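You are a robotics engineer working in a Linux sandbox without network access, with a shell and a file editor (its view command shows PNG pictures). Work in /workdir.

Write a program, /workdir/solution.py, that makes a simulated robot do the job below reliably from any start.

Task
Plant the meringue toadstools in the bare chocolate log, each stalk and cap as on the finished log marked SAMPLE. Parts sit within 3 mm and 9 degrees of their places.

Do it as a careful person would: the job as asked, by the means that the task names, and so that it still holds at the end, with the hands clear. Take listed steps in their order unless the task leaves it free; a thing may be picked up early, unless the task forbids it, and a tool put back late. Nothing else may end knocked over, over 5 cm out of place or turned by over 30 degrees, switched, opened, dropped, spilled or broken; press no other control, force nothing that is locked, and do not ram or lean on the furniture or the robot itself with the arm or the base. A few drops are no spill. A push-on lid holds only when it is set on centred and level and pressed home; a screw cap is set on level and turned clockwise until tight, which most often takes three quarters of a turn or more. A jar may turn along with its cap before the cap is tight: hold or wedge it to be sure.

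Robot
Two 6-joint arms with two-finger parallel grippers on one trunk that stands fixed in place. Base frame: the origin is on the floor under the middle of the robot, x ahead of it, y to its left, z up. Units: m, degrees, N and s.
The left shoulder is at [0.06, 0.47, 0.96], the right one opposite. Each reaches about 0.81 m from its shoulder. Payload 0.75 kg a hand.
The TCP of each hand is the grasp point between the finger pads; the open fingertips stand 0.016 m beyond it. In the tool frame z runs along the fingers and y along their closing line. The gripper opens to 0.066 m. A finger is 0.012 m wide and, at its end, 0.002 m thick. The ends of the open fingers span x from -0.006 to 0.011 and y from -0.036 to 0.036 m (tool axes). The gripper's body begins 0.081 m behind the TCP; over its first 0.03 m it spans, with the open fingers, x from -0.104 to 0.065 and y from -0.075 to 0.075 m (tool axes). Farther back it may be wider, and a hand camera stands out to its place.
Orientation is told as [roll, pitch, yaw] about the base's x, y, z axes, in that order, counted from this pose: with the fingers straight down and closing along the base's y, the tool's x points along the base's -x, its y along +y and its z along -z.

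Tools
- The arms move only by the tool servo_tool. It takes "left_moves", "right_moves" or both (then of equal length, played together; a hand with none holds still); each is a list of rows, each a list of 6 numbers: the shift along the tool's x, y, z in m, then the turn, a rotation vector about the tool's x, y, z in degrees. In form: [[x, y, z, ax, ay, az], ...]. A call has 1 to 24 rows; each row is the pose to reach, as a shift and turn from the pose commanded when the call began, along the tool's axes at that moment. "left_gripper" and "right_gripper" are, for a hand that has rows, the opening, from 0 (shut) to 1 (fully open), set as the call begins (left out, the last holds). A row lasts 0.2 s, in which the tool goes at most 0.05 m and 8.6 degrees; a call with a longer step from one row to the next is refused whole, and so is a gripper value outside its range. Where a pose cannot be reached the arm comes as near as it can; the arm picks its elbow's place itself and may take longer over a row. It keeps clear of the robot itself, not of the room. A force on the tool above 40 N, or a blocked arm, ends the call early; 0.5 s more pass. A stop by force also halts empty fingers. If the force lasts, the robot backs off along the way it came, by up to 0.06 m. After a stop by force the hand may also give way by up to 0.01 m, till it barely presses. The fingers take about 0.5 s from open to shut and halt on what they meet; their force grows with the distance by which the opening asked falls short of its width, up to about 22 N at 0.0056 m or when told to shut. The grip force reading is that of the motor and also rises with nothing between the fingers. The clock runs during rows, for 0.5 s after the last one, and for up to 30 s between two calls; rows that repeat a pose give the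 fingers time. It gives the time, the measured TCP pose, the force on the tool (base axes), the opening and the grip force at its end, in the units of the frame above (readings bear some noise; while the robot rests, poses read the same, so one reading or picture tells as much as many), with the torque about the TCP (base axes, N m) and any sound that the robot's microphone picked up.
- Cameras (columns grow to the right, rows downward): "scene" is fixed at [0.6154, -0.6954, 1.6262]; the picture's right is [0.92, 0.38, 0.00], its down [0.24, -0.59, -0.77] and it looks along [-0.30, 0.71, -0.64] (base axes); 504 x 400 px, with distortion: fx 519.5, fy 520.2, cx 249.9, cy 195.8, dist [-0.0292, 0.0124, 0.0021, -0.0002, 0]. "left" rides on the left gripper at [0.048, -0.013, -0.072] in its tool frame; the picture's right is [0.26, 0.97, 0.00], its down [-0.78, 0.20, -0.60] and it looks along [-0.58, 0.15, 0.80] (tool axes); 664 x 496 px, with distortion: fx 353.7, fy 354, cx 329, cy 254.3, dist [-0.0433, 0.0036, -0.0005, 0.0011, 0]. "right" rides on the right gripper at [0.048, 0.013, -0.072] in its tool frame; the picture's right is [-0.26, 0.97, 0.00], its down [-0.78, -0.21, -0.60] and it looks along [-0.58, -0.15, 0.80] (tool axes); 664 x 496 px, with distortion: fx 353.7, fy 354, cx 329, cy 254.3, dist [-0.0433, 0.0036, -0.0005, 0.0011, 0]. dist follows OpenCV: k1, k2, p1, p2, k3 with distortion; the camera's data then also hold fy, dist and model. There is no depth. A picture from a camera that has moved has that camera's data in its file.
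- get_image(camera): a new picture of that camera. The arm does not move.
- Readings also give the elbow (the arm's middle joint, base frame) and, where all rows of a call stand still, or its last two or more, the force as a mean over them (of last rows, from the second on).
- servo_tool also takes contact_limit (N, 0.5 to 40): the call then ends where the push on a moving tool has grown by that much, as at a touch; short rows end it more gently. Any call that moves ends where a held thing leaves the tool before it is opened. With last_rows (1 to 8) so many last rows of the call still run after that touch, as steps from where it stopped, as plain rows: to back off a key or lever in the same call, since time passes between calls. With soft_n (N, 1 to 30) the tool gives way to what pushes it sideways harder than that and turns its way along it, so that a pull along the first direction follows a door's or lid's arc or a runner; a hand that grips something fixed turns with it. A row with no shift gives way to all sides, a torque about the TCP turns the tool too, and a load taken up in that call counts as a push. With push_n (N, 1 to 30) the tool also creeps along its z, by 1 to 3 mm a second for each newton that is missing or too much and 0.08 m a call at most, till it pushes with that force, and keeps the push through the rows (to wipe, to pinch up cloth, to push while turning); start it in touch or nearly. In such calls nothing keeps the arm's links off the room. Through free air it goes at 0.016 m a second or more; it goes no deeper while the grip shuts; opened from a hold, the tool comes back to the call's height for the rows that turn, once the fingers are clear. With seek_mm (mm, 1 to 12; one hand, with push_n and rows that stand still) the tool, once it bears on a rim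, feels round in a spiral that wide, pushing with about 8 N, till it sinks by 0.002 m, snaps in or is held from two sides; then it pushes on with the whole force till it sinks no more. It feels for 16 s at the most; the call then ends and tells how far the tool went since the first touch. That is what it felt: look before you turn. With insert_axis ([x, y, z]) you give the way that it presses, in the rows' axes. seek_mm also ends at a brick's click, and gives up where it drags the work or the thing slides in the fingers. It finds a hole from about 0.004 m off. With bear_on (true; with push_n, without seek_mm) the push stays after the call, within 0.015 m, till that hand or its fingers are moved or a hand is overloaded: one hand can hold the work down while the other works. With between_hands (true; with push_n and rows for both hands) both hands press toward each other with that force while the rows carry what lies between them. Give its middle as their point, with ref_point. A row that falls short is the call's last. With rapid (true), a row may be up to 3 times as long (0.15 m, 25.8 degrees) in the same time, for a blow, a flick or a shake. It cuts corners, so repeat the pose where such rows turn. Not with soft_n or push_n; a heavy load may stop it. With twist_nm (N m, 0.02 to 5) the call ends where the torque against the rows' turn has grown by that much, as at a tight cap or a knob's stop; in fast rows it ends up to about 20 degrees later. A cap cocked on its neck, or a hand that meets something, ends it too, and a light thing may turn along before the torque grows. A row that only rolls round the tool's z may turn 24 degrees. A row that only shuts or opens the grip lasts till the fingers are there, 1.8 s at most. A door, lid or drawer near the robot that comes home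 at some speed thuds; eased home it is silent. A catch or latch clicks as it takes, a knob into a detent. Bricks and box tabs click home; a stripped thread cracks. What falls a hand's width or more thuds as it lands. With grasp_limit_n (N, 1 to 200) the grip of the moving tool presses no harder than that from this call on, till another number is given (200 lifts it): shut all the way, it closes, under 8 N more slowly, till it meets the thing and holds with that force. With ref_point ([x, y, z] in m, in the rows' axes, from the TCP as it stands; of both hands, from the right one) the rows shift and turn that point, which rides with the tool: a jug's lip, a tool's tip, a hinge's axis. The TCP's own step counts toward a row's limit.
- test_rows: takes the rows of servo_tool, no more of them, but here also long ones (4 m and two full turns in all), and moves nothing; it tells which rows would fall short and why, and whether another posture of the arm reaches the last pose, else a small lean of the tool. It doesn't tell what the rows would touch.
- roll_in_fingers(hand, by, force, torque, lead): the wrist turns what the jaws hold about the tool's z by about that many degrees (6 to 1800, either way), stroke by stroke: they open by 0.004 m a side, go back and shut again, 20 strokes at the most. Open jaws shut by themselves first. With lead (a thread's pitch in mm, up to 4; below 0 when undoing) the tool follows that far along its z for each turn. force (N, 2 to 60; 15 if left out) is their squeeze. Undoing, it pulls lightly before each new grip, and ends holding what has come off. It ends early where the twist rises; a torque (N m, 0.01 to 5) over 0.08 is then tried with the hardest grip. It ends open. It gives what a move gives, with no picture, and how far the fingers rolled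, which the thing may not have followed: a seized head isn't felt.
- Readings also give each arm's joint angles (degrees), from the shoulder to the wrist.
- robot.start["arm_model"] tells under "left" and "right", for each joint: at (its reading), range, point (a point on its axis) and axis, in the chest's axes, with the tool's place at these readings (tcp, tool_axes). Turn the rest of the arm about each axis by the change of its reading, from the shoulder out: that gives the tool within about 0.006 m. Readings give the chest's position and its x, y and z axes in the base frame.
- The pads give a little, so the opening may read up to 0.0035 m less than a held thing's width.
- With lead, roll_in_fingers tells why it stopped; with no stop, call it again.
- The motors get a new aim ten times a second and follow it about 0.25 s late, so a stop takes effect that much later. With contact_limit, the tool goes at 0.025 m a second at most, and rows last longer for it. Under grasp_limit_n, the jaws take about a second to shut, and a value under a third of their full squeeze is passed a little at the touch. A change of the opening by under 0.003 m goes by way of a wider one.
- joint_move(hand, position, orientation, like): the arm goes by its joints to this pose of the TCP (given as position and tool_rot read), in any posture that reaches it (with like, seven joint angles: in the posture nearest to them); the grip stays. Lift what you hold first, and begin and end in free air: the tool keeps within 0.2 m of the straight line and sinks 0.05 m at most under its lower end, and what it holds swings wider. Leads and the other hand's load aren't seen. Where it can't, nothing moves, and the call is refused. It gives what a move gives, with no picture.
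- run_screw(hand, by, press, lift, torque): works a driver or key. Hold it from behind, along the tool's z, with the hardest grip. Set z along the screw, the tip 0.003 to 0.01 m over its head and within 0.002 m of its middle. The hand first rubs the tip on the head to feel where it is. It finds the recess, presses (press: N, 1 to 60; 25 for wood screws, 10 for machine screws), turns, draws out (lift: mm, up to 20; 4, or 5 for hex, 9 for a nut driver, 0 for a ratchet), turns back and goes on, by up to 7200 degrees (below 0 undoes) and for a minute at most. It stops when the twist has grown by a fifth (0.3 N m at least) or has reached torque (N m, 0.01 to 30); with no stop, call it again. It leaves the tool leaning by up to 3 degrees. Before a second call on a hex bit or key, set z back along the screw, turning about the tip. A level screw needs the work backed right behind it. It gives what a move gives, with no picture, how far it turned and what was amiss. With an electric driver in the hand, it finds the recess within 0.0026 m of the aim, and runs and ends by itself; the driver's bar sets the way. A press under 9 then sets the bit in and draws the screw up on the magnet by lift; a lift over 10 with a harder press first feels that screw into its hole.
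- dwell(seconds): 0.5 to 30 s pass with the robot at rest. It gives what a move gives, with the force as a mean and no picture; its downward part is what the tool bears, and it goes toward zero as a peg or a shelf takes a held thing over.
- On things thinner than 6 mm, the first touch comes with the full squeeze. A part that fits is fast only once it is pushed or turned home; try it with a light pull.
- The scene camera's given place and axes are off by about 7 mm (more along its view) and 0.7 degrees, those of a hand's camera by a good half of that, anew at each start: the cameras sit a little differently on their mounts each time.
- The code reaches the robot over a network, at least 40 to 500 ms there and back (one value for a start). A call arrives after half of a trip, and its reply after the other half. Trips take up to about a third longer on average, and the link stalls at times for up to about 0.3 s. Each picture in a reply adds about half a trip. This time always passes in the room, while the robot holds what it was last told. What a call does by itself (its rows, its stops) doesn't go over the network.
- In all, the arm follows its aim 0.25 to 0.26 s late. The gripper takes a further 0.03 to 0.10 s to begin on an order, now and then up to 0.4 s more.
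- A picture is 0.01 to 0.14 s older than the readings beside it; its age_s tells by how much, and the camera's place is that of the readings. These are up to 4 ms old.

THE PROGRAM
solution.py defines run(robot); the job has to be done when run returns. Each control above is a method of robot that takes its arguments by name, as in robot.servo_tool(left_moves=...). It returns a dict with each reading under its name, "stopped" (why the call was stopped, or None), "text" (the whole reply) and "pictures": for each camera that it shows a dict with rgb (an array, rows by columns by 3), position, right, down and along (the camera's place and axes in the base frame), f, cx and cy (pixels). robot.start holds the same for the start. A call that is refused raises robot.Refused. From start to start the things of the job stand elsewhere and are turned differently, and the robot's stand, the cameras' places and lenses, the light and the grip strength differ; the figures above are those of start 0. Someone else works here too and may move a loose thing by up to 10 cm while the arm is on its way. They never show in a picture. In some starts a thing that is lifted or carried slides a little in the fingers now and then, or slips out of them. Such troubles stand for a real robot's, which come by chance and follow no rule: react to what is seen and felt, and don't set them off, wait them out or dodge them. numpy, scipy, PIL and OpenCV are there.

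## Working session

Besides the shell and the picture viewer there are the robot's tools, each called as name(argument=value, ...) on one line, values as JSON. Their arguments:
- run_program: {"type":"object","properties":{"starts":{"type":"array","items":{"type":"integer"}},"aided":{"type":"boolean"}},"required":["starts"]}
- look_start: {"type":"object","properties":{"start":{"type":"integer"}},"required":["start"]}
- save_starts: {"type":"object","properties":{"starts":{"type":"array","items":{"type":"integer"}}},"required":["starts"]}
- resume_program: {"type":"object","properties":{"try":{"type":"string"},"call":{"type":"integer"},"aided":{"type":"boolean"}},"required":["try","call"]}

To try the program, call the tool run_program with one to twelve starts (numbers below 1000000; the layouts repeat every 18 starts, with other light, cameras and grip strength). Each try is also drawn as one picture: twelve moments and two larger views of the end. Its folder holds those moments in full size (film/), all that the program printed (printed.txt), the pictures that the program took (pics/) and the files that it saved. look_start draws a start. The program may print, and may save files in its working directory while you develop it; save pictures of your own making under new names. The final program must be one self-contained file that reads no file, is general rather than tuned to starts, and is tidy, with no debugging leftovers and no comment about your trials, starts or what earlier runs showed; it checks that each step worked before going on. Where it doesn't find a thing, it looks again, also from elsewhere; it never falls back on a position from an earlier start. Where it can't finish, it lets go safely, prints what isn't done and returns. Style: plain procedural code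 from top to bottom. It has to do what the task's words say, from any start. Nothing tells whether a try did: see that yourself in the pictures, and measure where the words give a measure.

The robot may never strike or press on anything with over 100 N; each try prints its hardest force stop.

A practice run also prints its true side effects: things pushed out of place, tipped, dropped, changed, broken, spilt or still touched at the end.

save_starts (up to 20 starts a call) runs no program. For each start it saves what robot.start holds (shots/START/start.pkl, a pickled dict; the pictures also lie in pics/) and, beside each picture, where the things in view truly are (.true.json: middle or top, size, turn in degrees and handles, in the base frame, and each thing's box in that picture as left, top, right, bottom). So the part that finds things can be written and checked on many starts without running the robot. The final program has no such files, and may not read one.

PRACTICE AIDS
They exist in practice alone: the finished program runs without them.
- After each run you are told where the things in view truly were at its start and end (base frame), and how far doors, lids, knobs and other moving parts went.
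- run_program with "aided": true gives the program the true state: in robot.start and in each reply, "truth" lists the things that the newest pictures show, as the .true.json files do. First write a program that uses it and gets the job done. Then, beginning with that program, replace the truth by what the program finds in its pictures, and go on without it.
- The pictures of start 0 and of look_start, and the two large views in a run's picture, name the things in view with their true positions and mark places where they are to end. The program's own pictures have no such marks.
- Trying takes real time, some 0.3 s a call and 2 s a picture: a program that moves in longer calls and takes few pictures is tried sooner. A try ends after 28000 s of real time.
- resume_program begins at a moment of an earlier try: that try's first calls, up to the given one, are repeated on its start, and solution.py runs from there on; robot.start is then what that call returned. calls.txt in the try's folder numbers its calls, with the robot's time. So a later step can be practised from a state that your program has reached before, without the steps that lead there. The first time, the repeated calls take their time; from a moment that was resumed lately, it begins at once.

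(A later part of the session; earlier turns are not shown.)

run_program(starts=[4,8,10,3,6,7], aided=true)

```text
start 4: the program ran to its end; ended at 1150 s after 415 calls; force stops 0; side effects: none; picture: runs/018_start4/film.png
truly, at the start (base frame, m): bare chocolate log middle [0.558, -0.094, 0.918], turned -61.0 degrees; tall toadstool stalk middle [0.347, 0.211, 0.925], turned 113.0 degrees; red toadstool cap middle [0.354, -0.02, 0.917], turned -180.0 degrees; short toadstool stalk middle [0.432, -0.02, 0.909], turned -94.0 degrees; yellow toadstool cap middle [0.374, -0.211, 0.917], turned 103.0 degrees; tall toadstool stalk middle [0.302, 0.228, 0.925], turned 83.0 degrees; brown toadstool cap middle [0.346, -0.147, 0.917], turned -9.0 degrees; short toadstool stalk middle [0.431, 0.039, 0.909], turned 90.0 degrees; red toadstool cap middle [0.396, 0.135, 0.917], turned 107.0 degrees; tall toadstool stalk middle [0.35, -0.31, 0.925], turned -70.0 degrees; yellow toadstool cap middle [0.264, -0.124, 0.913], turned -81.0 degrees; marble meringue board middle [0.342, -0.044, 0.904], turned -90.0 degrees; finished toadstool log middle [0.5, 0.29, 0.941], turned -90.0 degrees
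truly, at the end (base frame, m): bare chocolate log middle [0.558, -0.094, 0.918], turned -61.0 degrees; tall toadstool stalk middle [0.612, -0.174, 0.947], turned 103.0 degrees; red toadstool cap middle [0.574, -0.141, 0.959], turned 150.0 degrees; short toadstool stalk middle [0.574, -0.14, 0.94], turned -105.0 degrees; yellow toadstool cap middle [0.528, -0.055, 0.959], turned 84.0 degrees; tall toadstool stalk middle [0.519, -0.006, 0.947], turned 53.0 degrees; brown toadstool cap middle [0.566, -0.09, 0.973], turned 12.0 degrees; short toadstool stalk middle [0.528, -0.055, 0.94], turned 15.0 degrees; red toadstool cap middle [0.52, -0.006, 0.973], turned 107.0 degrees; tall toadstool stalk middle [0.566, -0.09, 0.947], turned -91.0 degrees; yellow toadstool cap middle [0.612, -0.174, 0.973], turned -165.0 degrees; brown food colour cap middle [0.595, -0.613, 0.965], turned -90.0 degrees; finished toadstool log middle [0.5, 0.29, 0.941], turned -90.0 degrees; brown food colour bottle middle [0.595, -0.613, 0.932], turned -90.0 degrees
calibration: 91% of 5613 sightings fit, views off the model by 0.2 mm
sample: yellow on tall, red on short, brown on tall, yellow on short, red on tall
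all five toadstools are planted as on the sample
[416 t=1149] END real 1685s cpu 211s

start 8: the program ran to its end; ended at 955 s after 406 calls; force stops 0; side effects: none; picture: runs/018_start8/film.png
truly, at the start (base frame, m): bare chocolate log middle [0.608, 0.132, 0.918], turned 84.0 degrees; tall toadstool stalk middle [0.428, -0.022, 0.908], turned 73.0 degrees; red toadstool cap middle [0.339, 0.108, 0.917], turned -21.0 degrees; short toadstool stalk middle [0.503, 0.014, 0.918], turned 156.0 degrees; yellow toadstool cap middle [0.251, 0.07, 0.909], turned 6.0 degrees; tall toadstool stalk middle [0.439, 0.049, 0.925], turned -166.0 degrees; brown toadstool cap middle [0.397, 0.367, 0.909], turned -10.0 degrees; short toadstool stalk middle [0.307, -0.119, 0.909], turned 179.0 degrees; red toadstool cap middle [0.262, 0.162, 0.915], turned -130.0 degrees; tall toadstool stalk middle [0.448, -0.118, 0.925], turned -151.0 degrees; yellow toadstool cap middle [0.313, -0.034, 0.917], turned -119.0 degrees; marble meringue board middle [0.335, 0.09, 0.904], turned -90.0 degrees; finished toadstool log middle [0.5, 0.44, 0.941], turned -90.0 degrees
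truly, at the end (base frame, m): bare chocolate log middle [0.608, 0.132, 0.918], turned 84.0 degrees; tall toadstool stalk middle [0.599, 0.133, 0.947], turned 158.0 degrees; red toadstool cap middle [0.621, 0.178, 0.959], turned 9.0 degrees; short toadstool stalk middle [0.621, 0.178, 0.94], turned 175.0 degrees; yellow toadstool cap middle [0.609, 0.083, 0.959], turned -4.0 degrees; tall toadstool stalk middle [0.61, 0.228, 0.947], turned -134.0 degrees; brown toadstool cap middle [0.599, 0.133, 0.973], turned -50.0 degrees; short toadstool stalk middle [0.609, 0.083, 0.94], turned -76.0 degrees; red toadstool cap middle [0.588, 0.038, 0.973], turned 2.0 degrees; tall toadstool stalk middle [0.588, 0.038, 0.947], turned -139.0 degrees; yellow toadstool cap middle [0.609, 0.227, 0.974], turned -79.0 degrees; finished toadstool log middle [0.5, 0.44, 0.941], turned -90.0 degrees; brown food colour cap middle [0.596, -0.463, 0.965], turned -90.0 degrees; brown food colour bottle middle [0.596, -0.463, 0.932], turned -90.0 degrees
calibration: 96% of 5458 sightings fit, views off the model by 0.2 mm
sample: yellow on tall, red on short, brown on tall, yellow on short, red on tall
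short stalk: it slid in the fingers
all five toadstools are planted as on the sample
[407 t=954] END real 1431s cpu 144s

start 10: the program ran to its end; ended at 1258 s after 500 calls; force stops 0; side effects: none; picture: runs/018_start10/film.png
truly, at the start (base frame, m): bare chocolate log middle [0.534, -0.074, 0.918], turned -90.0 degrees; tall toadstool stalk middle [0.292, -0.339, 0.925], turned 129.0 degrees; red toadstool cap middle [0.294, 0.174, 0.909], turned -18.0 degrees; short toadstool stalk middle [0.398, 0.015, 0.926], turned 43.0 degrees; yellow toadstool cap middle [0.389, -0.08, 0.917], turned -21.0 degrees; tall toadstool stalk middle [0.311, -0.002, 0.933], turned 149.0 degrees; brown toadstool cap middle [0.373, 0.152, 0.909], turned 110.0 degrees; short toadstool stalk middle [0.484, -0.338, 0.918], turned 78.0 degrees; red toadstool cap middle [0.356, -0.263, 0.917], turned 164.0 degrees; tall toadstool stalk middle [0.243, 0.025, 0.908], turned 82.0 degrees; yellow toadstool cap middle [0.386, -0.177, 0.917], turned -43.0 degrees; marble meringue board middle [0.331, -0.123, 0.904], turned -93.0 degrees; finished toadstool log middle [0.5, 0.24, 0.941], turned -90.0 degrees
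truly, at the end (base frame, m): bare chocolate log middle [0.534, -0.074, 0.918], turned -90.0 degrees; tall toadstool stalk middle [0.542, -0.171, 0.947], turned 129.0 degrees; red toadstool cap middle [0.541, 0.021, 0.973], turned -38.0 degrees; short toadstool stalk middle [0.526, -0.027, 0.94], turned 24.0 degrees; yellow toadstool cap middle [0.526, -0.026, 0.959], turned -21.0 degrees; tall toadstool stalk middle [0.541, -0.075, 0.947], turned 117.0 degrees; brown toadstool cap middle [0.541, -0.075, 0.973], turned 80.0 degrees; short toadstool stalk middle [0.526, -0.123, 0.94], turned 98.0 degrees; red toadstool cap middle [0.526, -0.123, 0.959], turned 143.0 degrees; tall toadstool stalk middle [0.541, 0.022, 0.947], turned -42.0 degrees; yellow toadstool cap middle [0.542, -0.171, 0.973], turned -52.0 degrees; brown food colour cap middle [0.595, -0.663, 0.965], turned -90.0 degrees; brown food colour bottle middle [0.595, -0.663, 0.932], turned -90.0 degrees; finished toadstool log middle [0.5, 0.24, 0.941], turned -90.0 degrees; squirrel lid middle [0.687, -0.545, 1.018], turned -90.0 degrees
calibration: 90% of 5285 sightings fit, views off the model by 0.3 mm
sample: yellow on tall, red on short, brown on tall, yellow on short, red on tall
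brown cap: things have been moved
short stalk: it slid in the fingers
short stalk: it slid in the fingers
short stalk: it didn't stay where it was put
all five toadstools are planted as on the sample
[501 t=1258] END real 1851s cpu 233s

start 3: the program ran to its end; ended at 722 s after 332 calls; force stops 0; side effects: none; picture: runs/018_start3/film.png
truly, at the start (base frame, m): bare chocolate log middle [0.578, 0.098, 0.918], turned 75.0 degrees; tall toadstool stalk middle [0.475, -0.161, 0.925], turned -126.0 degrees; red toadstool cap middle [0.313, -0.02, 0.917], turned -47.0 degrees; short toadstool stalk middle [0.277, 0.071, 0.926], turned -152.0 degrees; yellow toadstool cap middle [0.285, -0.165, 0.909], turned -13.0 degrees; tall toadstool stalk middle [0.394, 0.319, 0.925], turned 82.0 degrees; brown toadstool cap middle [0.281, 0.17, 0.917], turned -124.0 degrees; short toadstool stalk middle [0.446, 0.091, 0.918], turned -159.0 degrees; red toadstool cap middle [0.443, 0.157, 0.909], turned 132.0 degrees; tall toadstool stalk middle [0.355, 0.352, 0.925], turned 157.0 degrees; yellow toadstool cap middle [0.435, -0.02, 0.909], turned 98.0 degrees; marble meringue board middle [0.335, 0.09, 0.904], turned -90.0 degrees; finished toadstool log middle [0.5, 0.44, 0.941], turned -90.0 degrees
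truly, at the end (base frame, m): bare chocolate log middle [0.578, 0.098, 0.918], turned 75.0 degrees; tall toadstool stalk middle [0.546, 0.007, 0.947], turned -155.0 degrees; red toadstool cap middle [0.546, 0.007, 0.973], turned -57.0 degrees; short toadstool stalk middle [0.598, 0.142, 0.94], turned -131.0 degrees; yellow toadstool cap middle [0.573, 0.049, 0.959], turned -3.0 degrees; tall toadstool stalk middle [0.594, 0.193, 0.947], turned 93.0 degrees; brown toadstool cap middle [0.57, 0.1, 0.973], turned -82.0 degrees; short toadstool stalk middle [0.573, 0.049, 0.94], turned -129.0 degrees; red toadstool cap middle [0.598, 0.141, 0.959], turned 102.0 degrees; tall toadstool stalk middle [0.571, 0.1, 0.947], turned 157.0 degrees; yellow toadstool cap middle [0.594, 0.193, 0.973], turned 118.0 degrees; finished toadstool log middle [0.5, 0.44, 0.941], turned -90.0 degrees; brown food colour cap middle [0.596, -0.463, 0.965], turned -90.0 degrees; brown food colour bottle middle [0.596, -0.463, 0.932], turned -90.0 degrees
calibration: 96% of 5191 sightings fit, views off the model by 0.2 mm
sample: yellow on tall, red on short, brown on tall, yellow on short, red on tall
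brown cap: it slid in the fingers
brown cap: it slid in the fingers
all five toadstools are planted as on the sample
[333 t=722] END real 1173s cpu 118s

start 6: the program ran to its end; ended at 784 s after 331 calls; force stops 0; side effects: none; picture: runs/018_start6/film.png
truly, at the start (base frame, m): bare chocolate log middle [0.475, 0.114, 0.918], turned -89.0 degrees; tall toadstool stalk middle [0.246, 0.253, 0.925], turned -22.0 degrees; red toadstool cap middle [0.333, 0.021, 0.917], turned 172.0 degrees; short toadstool stalk middle [0.279, -0.131, 0.918], turned -106.0 degrees; yellow toadstool cap middle [0.346, -0.069, 0.917], turned 16.0 degrees; tall toadstool stalk middle [0.301, 0.166, 0.933], turned -56.0 degrees; brown toadstool cap middle [0.614, 0.167, 0.909], turned -118.0 degrees; short toadstool stalk middle [0.249, -0.009, 0.918], turned 9.0 degrees; red toadstool cap middle [0.544, -0.078, 0.909], turned -155.0 degrees; tall toadstool stalk middle [0.378, -0.245, 0.925], turned -68.0 degrees; yellow toadstool cap middle [0.353, 0.169, 0.917], turned -71.0 degrees; marble meringue board middle [0.335, 0.09, 0.904], turned -90.0 degrees; finished toadstool log middle [0.5, 0.44, 0.941], turned -90.0 degrees
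truly, at the end (base frame, m): bare chocolate log middle [0.475, 0.114, 0.918], turned -89.0 degrees; tall toadstool stalk middle [0.483, 0.115, 0.947], turned -22.0 degrees; red toadstool cap middle [0.481, 0.211, 0.973], turned -178.0 degrees; yellow toadstool cap middle [0.486, 0.018, 0.973], turned 26.0 degrees; tall toadstool stalk middle [0.481, 0.211, 0.947], turned -37.0 degrees; brown toadstool cap middle [0.483, 0.115, 0.973], turned -129.0 degrees; short toadstool stalk middle [0.467, 0.162, 0.94], turned 39.0 degrees; red toadstool cap middle [0.468, 0.067, 0.959], turned -136.0 degrees; tall toadstool stalk middle [0.485, 0.018, 0.947], turned -27.0 degrees; yellow toadstool cap middle [0.467, 0.162, 0.959], turned -41.0 degrees; finished toadstool log middle [0.5, 0.44, 0.941], turned -90.0 degrees; brown food colour cap middle [0.596, -0.463, 0.965], turned -90.0 degrees; brown food colour bottle middle [0.596, -0.463, 0.932], turned -90.0 degrees
calibration: 90% of 5406 sightings fit, views off the model by 0.2 mm
sample: yellow on tall, red on short, brown on tall, yellow on short, red on tall
all five toadstools are planted as on the sample
[332 t=784] END real 1272s cpu 170s

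start 7: the program ran to its end; ended at 1097 s after 459 calls; force stops 0; side effects: none; picture: runs/018_start7/film.png
truly, at the start (base frame, m): bare chocolate log middle [0.49, 0.01, 0.918], turned -90.0 degrees; tall toadstool stalk middle [0.616, 0.069, 0.925], turned 71.0 degrees; red toadstool cap middle [0.467, -0.179, 0.909], turned -37.0 degrees; short toadstool stalk middle [0.37, 0.038, 0.926], turned -118.0 degrees; yellow toadstool cap middle [0.274, -0.241, 0.909], turned 8.0 degrees; tall toadstool stalk middle [0.417, 0.222, 0.925], turned -137.0 degrees; brown toadstool cap middle [0.344, -0.112, 0.917], turned -63.0 degrees; short toadstool stalk middle [0.395, -0.271, 0.918], turned 62.0 degrees; red toadstool cap middle [0.36, 0.304, 0.909], turned -115.0 degrees; tall toadstool stalk middle [0.411, -0.155, 0.925], turned -95.0 degrees; yellow toadstool cap middle [0.258, 0.019, 0.914], turned -96.0 degrees; marble meringue board middle [0.335, -0.01, 0.904], turned -90.0 degrees; finished toadstool log middle [0.5, 0.34, 0.941], turned -90.0 degrees
truly, at the end (base frame, m): bare chocolate log middle [0.49, 0.01, 0.918], turned -90.0 degrees; tall toadstool stalk middle [0.497, 0.01, 0.947], turned 51.0 degrees; red toadstool cap middle [0.482, -0.039, 0.959], turned -67.0 degrees; short toadstool stalk middle [0.481, 0.058, 0.94], turned -108.0 degrees; yellow toadstool cap middle [0.497, -0.087, 0.973], turned -11.0 degrees; tall toadstool stalk middle [0.497, 0.106, 0.947], turned -139.0 degrees; brown toadstool cap middle [0.497, 0.01, 0.973], turned -52.0 degrees; short toadstool stalk middle [0.482, -0.039, 0.94], turned 104.0 degrees; red toadstool cap middle [0.497, 0.106, 0.973], turned -135.0 degrees;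 tall toadstool stalk middle [0.498, -0.087, 0.947], turned -94.0 degrees; yellow toadstool cap middle [0.481, 0.058, 0.959], turned -63.0 degrees; brown food colour cap middle [0.596, -0.563, 0.965], turned -90.0 degrees; finished toadstool log middle [0.5, 0.34, 0.941], turned -90.0 degrees; brown food colour bottle middle [0.596, -0.563, 0.932], turned -90.0 degrees
calibration: 90% of 5493 sightings fit, views off the model by 0.4 mm
sample: yellow on tall, red on short, brown on tall, yellow on short, red on tall
short stalk: it didn't go in
short stalk: it didn't go in
short stalk: it slid in the fingers
short stalk: it didn't go in
short stalk: it slid in the fingers
short stalk: no way to get there
short stalk: it didn't stay where it was put
all five toadstools are planted as on the sample
[460 t=1097] END real 1715s cpu 259s
```

```bash
cd /workdir; ls; wc -l parts/*.py dev.py; cat mk.sh; cat drv.py; ls runs | tail -30
```

```text
__pycache__
an1.py
an10.py
an11.py
an12.py
an13.py
an14.py
an15.py
an16.py
an17.py
an2.py
an20.py
an21.py
an22.py
an23.py
an24.py
an25.py
an26.py
an27.py
an28.py
an29.py
an3.py
an30.py
an4.py
an5.py
an6.py
an7.py
an8.py
an9.py
data.py
dev.py
dev014.py
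drv.py
ev14.py
exp1.py
hist.py
kin.py
lg.py
lib0.py
mk.sh
mont.py
parts
pics
plot.py
prof.py
pv.py
reach.py
rec.py
runs
sfm.py
shots
solution.py
start0
truths.txt
v
vis0.py
    89 parts/10_base.py
   247 parts/20_arm.py
    52 parts/30_cam.py
   130 parts/35_finger.py
   111 parts/40_calib.py
    26 parts/42_shapes.py
    91 parts/45_tones.py
    81 parts/50_logs.py
   168 parts/55_parts.py
   268 parts/60_plan.py
    31 parts/70_survey.py
   119 parts/75_scene.py
   306 parts/80_handle.py
    47 parts/90_main.py
  1766 dev.py
  3532 total
#!/bin/bash
cd /workdir; cat parts/*.py > dev.py
"""dev driver: records calls, prints debug lines, saves the job before each move."""
import sys; sys.path.insert(0,'/workdir')
import dev, rec, pickle, time, os, traceback
from dev import *
np.set_printoptions(precision=1,suppress=True,linewidth=200)
R=[None]; LINES=[]
def dbg(*a):
    r=R[0]; n=len(r.log) if hasattr(r,'log') else r.i
    LINES.append('[%d t=%.0f] '%(n,T())+' '.join(str(x) for x in a))
    open('debug.txt','a').write(LINES[-1]+'\n')
def T():
    r=R[0]; L=r.log if hasattr(r,'log') else r.L[:r.i]
    for e in L[::-1]:
        if 't' in e[2]: return e[2]['t']
    return 0
def hook(name,before=None,after=None):
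    f=getattr(dev,name)
    def g(*a,**k):
        if before: before(*a,**k)
        t=time.process_time(); r=f(*a,**k)
        if after: after(r,time.process_time()-t,*a,**k)
        return r
    setattr(dev,name,g)
def save(job,*a):
    r=R[0]
    if hasattr(r,'log'): pickle.dump({k:v for k,v in job.items() if k!='robot'},open('job_%d.pkl'%(len(r.log)-1),'wb'))
def showparts(job):
    for p in job['parts']: dbg('   part',p['kind'],middle(p['kind'],p['pose'])*1000,'lean %.0f score %.2f float %.1f'%(lean(p['pose']),p['score'],p['float']*1000))
    dbg('   planted',[s['planted'] for s in job['slots']],'log',job['log'][:3,3]*1000,'level %.1f'%(job['level']*1000))
def showplan(pl,dt,job):
    if pl is None: dbg('no plan (%.0fs)'%dt); return
    p,g=pl['part'],pl['goal']; t=pl['tool']
    dbg('PLAN %s at %s lean %.0f -> %s by %s cost %.1f ease %.0f tilt %.0f open %.0f (%.0fs)'%(p['kind'],middle(p['kind'],p['pose'])*1000,lean(p['pose']),
        'hole %d'%g['slot']['hole'] if g['slot'] else 'spot %s lean %.0f'%(g['pose'][:3,3]*1000,lean(g['pose'])),pl['arm']['hand'],pl['cost'],pl['ease']*1000,np.degrees(np.arccos(-t[2,2])),pl['opening']*1000,dt))
S=np.r_[[1000]*3,[57.3]*3]; EV=[]
def note(tag,**k):
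    import copy
    r=R[0]; EV.append(dict(tag=tag,call=(len(r.log) if hasattr(r,'log') else r.i)-1,**copy.deepcopy(k)))
def install():
    dev.print=lambda *a:(print(*a),dbg('PRINT',*a))
    hook('next_plan',save,showplan)
    hook('take_stock',None,lambda r,dt,job,v:(dbg('stock (%.0fs)'%dt),showparts(job)))
    hook('in_hand',None,lambda r,dt,v,load:(note('in_hand',res=r,load=load,who=sys._getframe(2).f_code.co_name),dbg('  in_hand',None if r is None else (gap(PINCH,r@inverse(load['gripped'])@PINCH)*S),'open %.1f (%.1fs)'%(v['opening']*1000,dt))))
    hook('locate_goal',None,lambda r,dt,job,v,k,g:(note('goal',res=r,kind=k,goal=g,n=len(v)),dbg('  goal',None if r is None else gap(g['pose'],r)[:3]*1000,'(%.1fs)'%dt)))
    N=[0]
    def cnt():
        r=R[0]; return len(r.log) if hasattr(r,'log') else r.i
    hook('settle',lambda *a:N.__setitem__(0,cnt()),lambda r,dt,robot,arm,goal,p,*a:dbg('  settle',r,'calls',cnt()-N[0],gap(true_tool(arm)@pose(place=p),goal@pose(place=p))*S))
    hook('lower',None,lambda r,dt,job,arm,tool,d:dbg('  lower',r,gap(tool@arm['load']['pose'],true_tool(arm)@arm['load']['pose'])*S,'tilt %.0f'%np.degrees(np.arccos(-tool[2,2]))))
    hook('lodged',None,lambda r,dt,*a:r and dbg('  lodged',r))
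    hook('intruded',None,lambda r,dt,*a:(r or dt>3) and dbg('  intruded',r,'(%.1fs)'%dt))
    hook('pick',None,lambda r,dt,job,pl:dbg('  pick',r,'open %.1f'%(pl['arm']['opening']*1000)))
    hook('confirm',None,lambda r,dt,*a:dbg('  confirm',r))
    def rf(r,dt,views,kind,guess,*a):
        who=sys._getframe(2).f_code.co_name
        if who in('pick','confirm','locate_goal'):
            note(who,res=r,kind=kind,guess=guess,n=len(views))
            dbg('  fit[%s]'%who,kind,(middle(kind,r[0])-middle(kind,guess))*1000,'lean %.1f score %.2f'%(lean(r[0]),r[1]))
    hook('refit',None,rf); hook('at_seat',None,rf)
def main(robot,resume=None):
    robot=R[0]=rec.Rec(robot); install(); t0=time.time()
    try:
        if resume is None: dev.run(robot)
        else:
            job=pickle.load(open(resume,'rb')); job['robot']=robot; [hold_here(robot,note_readings(a,robot.start if a['hand']+'_position' in robot.start else robot.dwell(seconds=0.5)) or a) for a in job['arms'].values()]; dev.finish(job) if hasattr(dev,'finish') else dev.plant_all(job)
    except Exception:
        dbg(traceback.format_exc()); raise
    finally:
        robot.save(); pickle.dump(EV,open('events.pkl','wb')); dbg('END real %.0fs cpu %.0fs'%(time.time()-t0,time.process_time())); print(LINES[-1])
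007_start1
008_start0
009_start10
009_start2
009_start3
009_start4
009_start5
009_start8
010_start1
011_start1
012_start1
013_start1
014_start0
014_start10
014_start2
014_start4
014_start5
014_start8
015_start10
015_start4
016_start10
017_start10
017_start3
017_start7
018_start10
018_start3
018_start4
018_start6
018_start7
018_start8
```

```bash
cd /workdir; cat parts/10_base.py parts/20_arm.py
```

```text
"""Plant the meringue toadstools in the bare chocolate log as on the SAMPLE log.

The hands survey the table, calibrate themselves on those pictures and read the sample. Then every
stalk and every cap is found, picked, measured in the fingers, set in its place and checked.
Lengths are in metres, poses are 4x4 matrices in the base frame.
"""
import cv2
import numpy as np
from scipy import ndimage, sparse
from scipy.optimize import linear_sum_assignment
from scipy.sparse.csgraph import connected_components
from scipy.spatial.transform import Rotation

HANDS = ("left", "right")
UP = np.array([0.0, 0.0, 1.0])
FINGERS_DOWN = np.diag([-1.0, 1.0, -1.0])
JOINTS = [0, 1, 3, 4, 5, 6]     # the third of the seven listed joints is fixed
FULL_OPENING = 0.066
UPPER_ARM, FOREARM, CRANK = 0.3059, 0.3, 0.196      # the upper arm is cranked by that angle
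STRETCH = 0.597                 # farthest useful distance from shoulder to wrist


# ---------------------------------------------------------------- geometry

def turn(vector):
    return cv2.Rodrigues(np.asarray(vector, float))[0]


def turn_of(matrix):
    return Rotation.from_matrix(matrix[:3, :3]).as_rotvec()


def pose(rotation=np.eye(3), place=(0, 0, 0)):
    result = np.eye(4)
    result[:3, :3], result[:3, 3] = rotation, place
    return result


def inverse(a):
    return pose(a[:3, :3].T, -a[:3, :3].T @ a[:3, 3])


def apply(a, points):
    return np.asarray(points) @ a[:3, :3].T + a[:3, 3]


def nudged(a, step):
    """The pose shifted by step[:3] and turned about its own origin by step[3:], in the outer axes."""
    return pose(turn(step[3:6]) @ a[:3, :3], a[:3, 3] + step[:3])


def shifted(a, shift):
    return pose(a[:3, :3], a[:3, 3] + shift)


def gap(a, b):
    """The step that takes pose a to pose b."""
    return np.r_[b[:3, 3] - a[:3, 3], turn_of(b[:3, :3] @ a[:3, :3].T)]


def length(v):
    return np.sqrt(np.einsum("...i,...i", v, v))


def unit(v):
    return v / np.maximum(length(v), 1e-12)[..., None]


def cross_matrix(v):
    return np.cross(np.eye(3), np.asarray(v)[..., None, :])


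def swing(a, b):
    """The shortest rotation that takes direction a to direction b."""
    axis = np.cross(a, b)
    return turn(unit(axis) * np.arctan2(length(axis), a @ b))


def lean(a):
    """Degrees between a pose's z axis and the vertical."""
    return np.degrees(np.arccos(np.clip(a[2, 2], -1, 1)))


def hand_axes(heading, tilt, spin=0.0):
    """Tool axes with the fingers tilted from straight down toward the heading (degrees)."""
    heading, tilt, spin = np.radians([heading, tilt, spin])
    return turn([0, 0, heading]) @ turn([0, -tilt, 0]) @ FINGERS_DOWN @ turn([0, 0, spin])


# ---------------------------------------------------------------- arms

# By how many degrees a motor's aim has to lead its joint: sag, friction, and their change per metre
# of reach. These are first guesses; every move refines them.
LEAD_GUESS = [[0, 0.15, 0, 0], [-1.38, 1.14, -3.5, 1.8], [-0.3, 0.35, 0.3, -0.6],
              [0, 0.17, 0, 0], [-0.16, 0.17, -0.7, 0], [0, 0.15, 0, 0]]
LEAD_DOUBT = [[0.05, 0.06, 0.1, 0.1], [0.15, 0.15, 0.8, 0.5], [0.15, 0.15, 0.8, 0.4],
              [0.06, 0.08, 0.2, 0.1], [0.08, 0.1, 0.3, 0.2], [0.05, 0.06, 0.1, 0.1]]


def make_arm(robot, hand):
    """An arm's model. 'errors' holds joint offsets (6), camera mount error (6) and link sag (2)."""
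    start = robot.start
    model = start["arm_model"][hand]
    chest = np.array(start["chest position"])
    tool = pose(Rotation.from_matrix(np.transpose(model["tool_axes"])).as_matrix(), model["tcp"] + chest)
    arm = {"hand": hand, "zero": np.radians(model["at"])[JOINTS], "range": np.radians(model["range"])[JOINTS],
           "points": np.array(model["point"])[JOINTS] + chest, "axes": unit(np.array(model["axis"])[JOINTS]),
           "tool": tool, "errors": np.zeros(14), "parked": True, "load": None}
    arm["shoulder"] = arm["points"][1]
    arm["hand_length"] = length(arm["points"][4] - tool[:3, 3])
    arm["mount"] = inverse(tool) @ given_camera(start["pictures"][hand])
    arm["tool_in_camera"] = inverse(arm["mount"])
    arm["lead"] = np.radians(LEAD_GUESS)
    arm["lead_doubt"] = np.array([np.diag(np.radians(row) ** 2) for row in LEAD_DOUBT])
    note_readings(arm, start)
    hold_here(robot, arm)
    return arm


def chain(arm, q):
    """The tool's pose by the motors' angles, with the joints' axes and points."""
    total, axes, points = np.eye(4), [], []
    for axis, point, angle in zip(arm["axes"], arm["points"], q - arm["zero"]):
        axes.append(total[:3, :3] @ axis)
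        points.append(apply(total, point))
        rotation = turn(axis * angle)
        total = total @ pose(rotation, point - rotation @ point)
    return total @ arm["tool"], np.array(axes), np.array(points)


def true_camera(arm, q, errors=None):
    errors = arm["errors"] if errors is None else errors
    points = chain(arm, q)[2]
    levers = length((points[4] - points[1:3])[:, :2])
    sag = np.r_[0, errors[12:] * levers, 0, 0, 0]
    return chain(arm, q + errors[:6] + sag)[0] @ arm["mount"] @ nudged(np.eye(4), errors[6:12])


def true_tool(arm, q=None):
    return true_camera(arm, arm["q"] if q is None else q) @ arm["tool_in_camera"]


def joints_for(arm, goal, q, calibrated=True):
    """Motor angles near q that bring the tool to the goal, or None."""
    q = q.copy()
    for _ in range(40):
        tool, axes, points = chain(arm, q)
        miss = gap(true_tool(arm, q) if calibrated else tool, goal)
        if length(miss) < 2e-5:
            return q
        jacobian = np.r_[np.cross(axes, tool[:3, 3] - points).T, axes.T]
        step = np.linalg.solve(jacobian.T @ jacobian + 1e-6 * np.eye(6), jacobian.T @ miss)
        q += step / max(1, np.abs(step).max() / 0.3)
        q[2] = max(q[2], 0.21)
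    return None


def rough_posture(arm, goals):
    """Motor angles for many tool poses at once, elbow up, to about a degree; also which ones the joints allow."""
    wrist = goals[:, :3, 3] - arm["hand_length"] * goals[:, :3, 2] - arm["shoulder"]
    span, sense = np.minimum(length(wrist), 0.605), np.sign(arm["axes"][0, 2])
    waist, slant = np.arctan2(wrist[:, 1], wrist[:, 0]), np.arctan2(length(wrist[:, :2]), wrist[:, 2])
    upper = slant - np.arccos((UPPER_ARM ** 2 + span ** 2 - FOREARM ** 2) / (2 * UPPER_ARM * span)) - CRANK
    fore = slant + np.arccos((FOREARM ** 2 + span ** 2 - UPPER_ARM ** 2) / (2 * FOREARM * span))
    rest = Rotation.from_euler("ZY", np.c_[waist, fore]).as_matrix().transpose(0, 2, 1) @ goals[:, :3, :3]
    roll, twist = np.arctan2(rest[:, 1, 2], rest[:, 0, 2]), np.arctan2(rest[:, 2, 1], -rest[:, 2, 0])
    bend = np.arccos(np.clip(rest[:, 2, 2], -1, 1))
    q = np.c_[sense * waist, upper, fore - upper, sense * roll, bend, sense * twist] - arm["errors"][:6]
    usable = (q > arm["range"][:, 0] + 0.1).all(1) & (q < arm["range"][:, 1] - 0.1).all(1)
    return q, usable & (bend > 0.3)


def posture_for(arm, goal):
    rough = rough_posture(arm, goal[None])[0][0]
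    exact = joints_for(arm, goal, rough)
    return np.clip(rough if exact is None else exact, *(arm["range"] + [0.03, -0.03]).T)


def bearing(arm, place):
    return np.degrees(np.arctan2(place[1] - arm["shoulder"][1], place[0] - arm["shoulder"][0]))


def stretch(arm, goal):
    return length(goal[..., :3, 3] - arm["hand_length"] * goal[..., :3, 2] - arm["shoulder"])


def within_reach(arm, goal, limit=STRETCH - 0.007):
    """The goal, drawn level toward the shoulder as far as needed."""
    wrist = goal[:3, 3] - arm["hand_length"] * goal[:3, 2] - arm["shoulder"]
    excess = length(wrist[:2]) - np.sqrt(limit ** 2 - wrist[2] ** 2)
    return shifted(goal, -max(excess, 0) * np.r_[unit(wrist[:2]), 0])


def note_readings(arm, reply):
    hand = arm["hand"]
    axes = Rotation.from_euler("xyz", reply[hand + "_tool_rot"], degrees=True).as_matrix() @ FINGERS_DOWN
    read = np.radians(reply[hand + "_joint angles"])[JOINTS]
    exact = joints_for(arm, pose(axes, reply[hand + "_position"]), read, calibrated=False)
    arm["q"] = read if exact is None else exact
    arm["opening"] = reply[hand + "_grip_width"]


def lead_terms(arm, q, way):
    reach = length((chain(arm, q)[2][4] - arm["shoulder"])[:2]) - 0.45
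    return np.c_[np.ones(6), way, np.full(6, reach), way * reach]


def learn_lead(arm, aim, way, travelled):
    """Kalman step: a joint that was driven one way rests at that edge of its friction band."""
    terms = lead_terms(arm, arm["q"], way)
    stuck = travelled * way < np.radians(0.03)
    seen = aim - arm["q"] + stuck * way * np.radians(0.06)
    for j in np.flatnonzero(way):
        doubt = arm["lead_doubt"][j]
        doubt[0, 0] += np.radians(0.035 + min(0.06, 0.2 * length(travelled))) ** 2
        doubt[1, 1] += np.radians(0.02) ** 2
        gain = doubt @ terms[j] / (terms[j] @ doubt @ terms[j] + np.radians(0.1) ** 2)
        arm["lead"][j] += gain * np.clip(seen[j] - terms[j] @ arm["lead"][j], -0.02, 0.02)
        doubt -= np.outer(gain, terms[j] @ doubt)


def aim_for(arm, q, way):
    """The motors' aim that drives the joints to q, each the given way."""
    return np.clip(q + (lead_terms(arm, q, way) * arm["lead"]).sum(1), *(arm["range"] + [0.02, -0.02]).T)


def subdivided(arm, before, after):
    """Aims that lead from one to the other in steps short enough for a row."""
    step = gap(chain(arm, before)[0], chain(arm, after)[0])
    if length(step[:3]) < 0.045 and length(step[3:]) < 0.135:
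        return [after]
    return subdivided(arm, before, (before + after) / 2) + subdivided(arm, (before + after) / 2, after)


def hold_here(robot, arm):
    """Rows count from the pose last commanded, so command a known one: that which keeps the arm where it is."""
    arm["aim"] = aim_for(arm, arm["q"], np.zeros(6))
    tool = chain(arm, arm["aim"])[0]
    angles = Rotation.from_matrix(tool[:3, :3] @ FINGERS_DOWN).as_euler("xyz", degrees=True)
    try:
        note_readings(arm, robot.joint_move(hand=arm["hand"], position=tool[:3, 3].tolist(), orientation=angles.tolist(),
                                            like=np.insert(np.degrees(arm["aim"]), 2, 0).tolist()))
    except robot.Refused as refusal:
        print(arm["hand"], "arm:", refusal)


def send(robot, arm, aims, **options):
    """Send motor aims as rows; returns why the arm stopped, if it did."""
    aims = sum((subdivided(arm, before, after) for before, after in zip([arm["aim"], *aims], aims)), [])
    for first in range(0, len(aims), 24):
        steps = [inverse(chain(arm, arm["aim"])[0]) @ chain(arm, aim)[0] for aim in aims[first:first + 24]]
        rows = [np.r_[step[:3, 3], np.degrees(turn_of(step))].tolist() for step in steps]
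        reply = robot.servo_tool(**{arm["hand"] + "_moves": rows}, **options)
        note_readings(arm, reply)
        arm["aim"] = aims[first + len(rows) - 1]
        if reply["stopped"] or "out of reach" in reply["text"] or np.abs(arm["aim"] - arm["q"]).max() > np.radians(10):
            stopped = reply["stopped"] or "it can't follow"
            print(arm["hand"], "arm stopped:", stopped)
            hold_here(robot, arm)
            return stopped
    return None


def follow(robot, arm, path, learn=True):
    """Run through a path of motor angles, each joint led by what its sag and friction need.

    The last row takes most of the lead for friction off again, as the joints would creep on under it.
    """
    begin = arm["q"].copy()
    anchor, way, aims = begin.copy(), np.zeros(6), []
    for q in path:
        moved = np.abs(q - anchor) > np.radians(0.025)
        way[moved], anchor[moved] = np.sign(q - anchor)[moved], q[moved]
        aims.append(np.where(way == 0, arm["aim"], aim_for(arm, q, way)))
    slack = np.where(way == 0, arm["aim"], aim_for(arm, path[-1], 0.3 * way))
    stopped = send(robot, arm, aims + aims[-1:] * 2 + [slack])
    if learn and not stopped:
        learn_lead(arm, aims[-1], way, arm["q"] - begin)
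    return stopped


def eased(distance, step):
    """Fractions of a way, in rows of about that step, slowing toward both ends."""
    count = int(1.5 * distance / step) + 2
    s = np.arange(1, count + 1) / count
    return s * s * (3 - 2 * s)


def sweep_to(arm, q_from, q_to):
    span = gap(chain(arm, q_from)[0], chain(arm, q_to)[0])
    distance = max(length(span[:3]), 0.3 * np.abs(q_to - q_from).max())
    return [q_from + (q_to - q_from) * s for s in eased(distance, 0.036)]


def line_to(arm, q_from, goal, step):
    """Motor angles along a straight line of the true tool, as far as the arm reaches."""
    here, path = true_tool(arm, q_from), [q_from]
    span = gap(here, goal)
    for s in eased(max(length(span[:3]), step * length(span[3:]) / 0.08), step):
        q = joints_for(arm, within_reach(arm, nudged(here, s * span), STRETCH + 0.004), path[-1])
        path.append(path[-1] if q is None else q)
    return path[1:]


def settle(robot, arm, goal, point, across, along):
    """Trim the tool onto the goal, mostly with the finer wrist joints; what counts is that point of the tool."""
    weights = 1 / np.array([0.0002, 0.0002, 0.0004, 0.012, 0.012, 0.02])
    reluctance = np.diag(1 / np.radians([0.25, 0.5, 0.5, 1, 1, 1]))
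    for attempt in range(9):
        miss = gap(true_tool(arm) @ pose(place=point), goal @ pose(place=point))
        slack = 1 + max(attempt - 5, 0) / 3
        if length(miss[:2]) < slack * across and abs(miss[2]) < slack * along and length(miss[3:]) < slack * 0.025:
            return True
        if attempt == 8 or length(miss[:3]) > 0.015 or length(miss[3:]) > 0.12:
            break
        tool, axes, points = chain(arm, arm["q"])
        jacobian = np.r_[np.cross(axes, apply(tool, point) - points).T, axes.T] * weights[:, None]
        free = np.ones(6, bool)
        for _ in range(2):
            step = np.zeros(6)
            step[free] = np.linalg.lstsq(np.r_[jacobian, reluctance][:, free], np.r_[miss * weights, np.zeros(6)], rcond=None)[0]
            free = np.abs(step) > np.radians(0.05)
        if follow(robot, arm, [arm["q"] + step / 2, arm["q"] + step]):
            return False
    return length(miss[:3]) < 0.0025


def dipped(arm, q, point, height):
    """Motor angles that bring a point of the tool to that height by the shoulder alone, which keeps it in line."""
    q = q.copy()
    for _ in range(3):
        place = apply(true_tool(arm, q), point)
        q[1] += (place[2] - height) / length((place - arm["shoulder"])[:2])
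    return q
```

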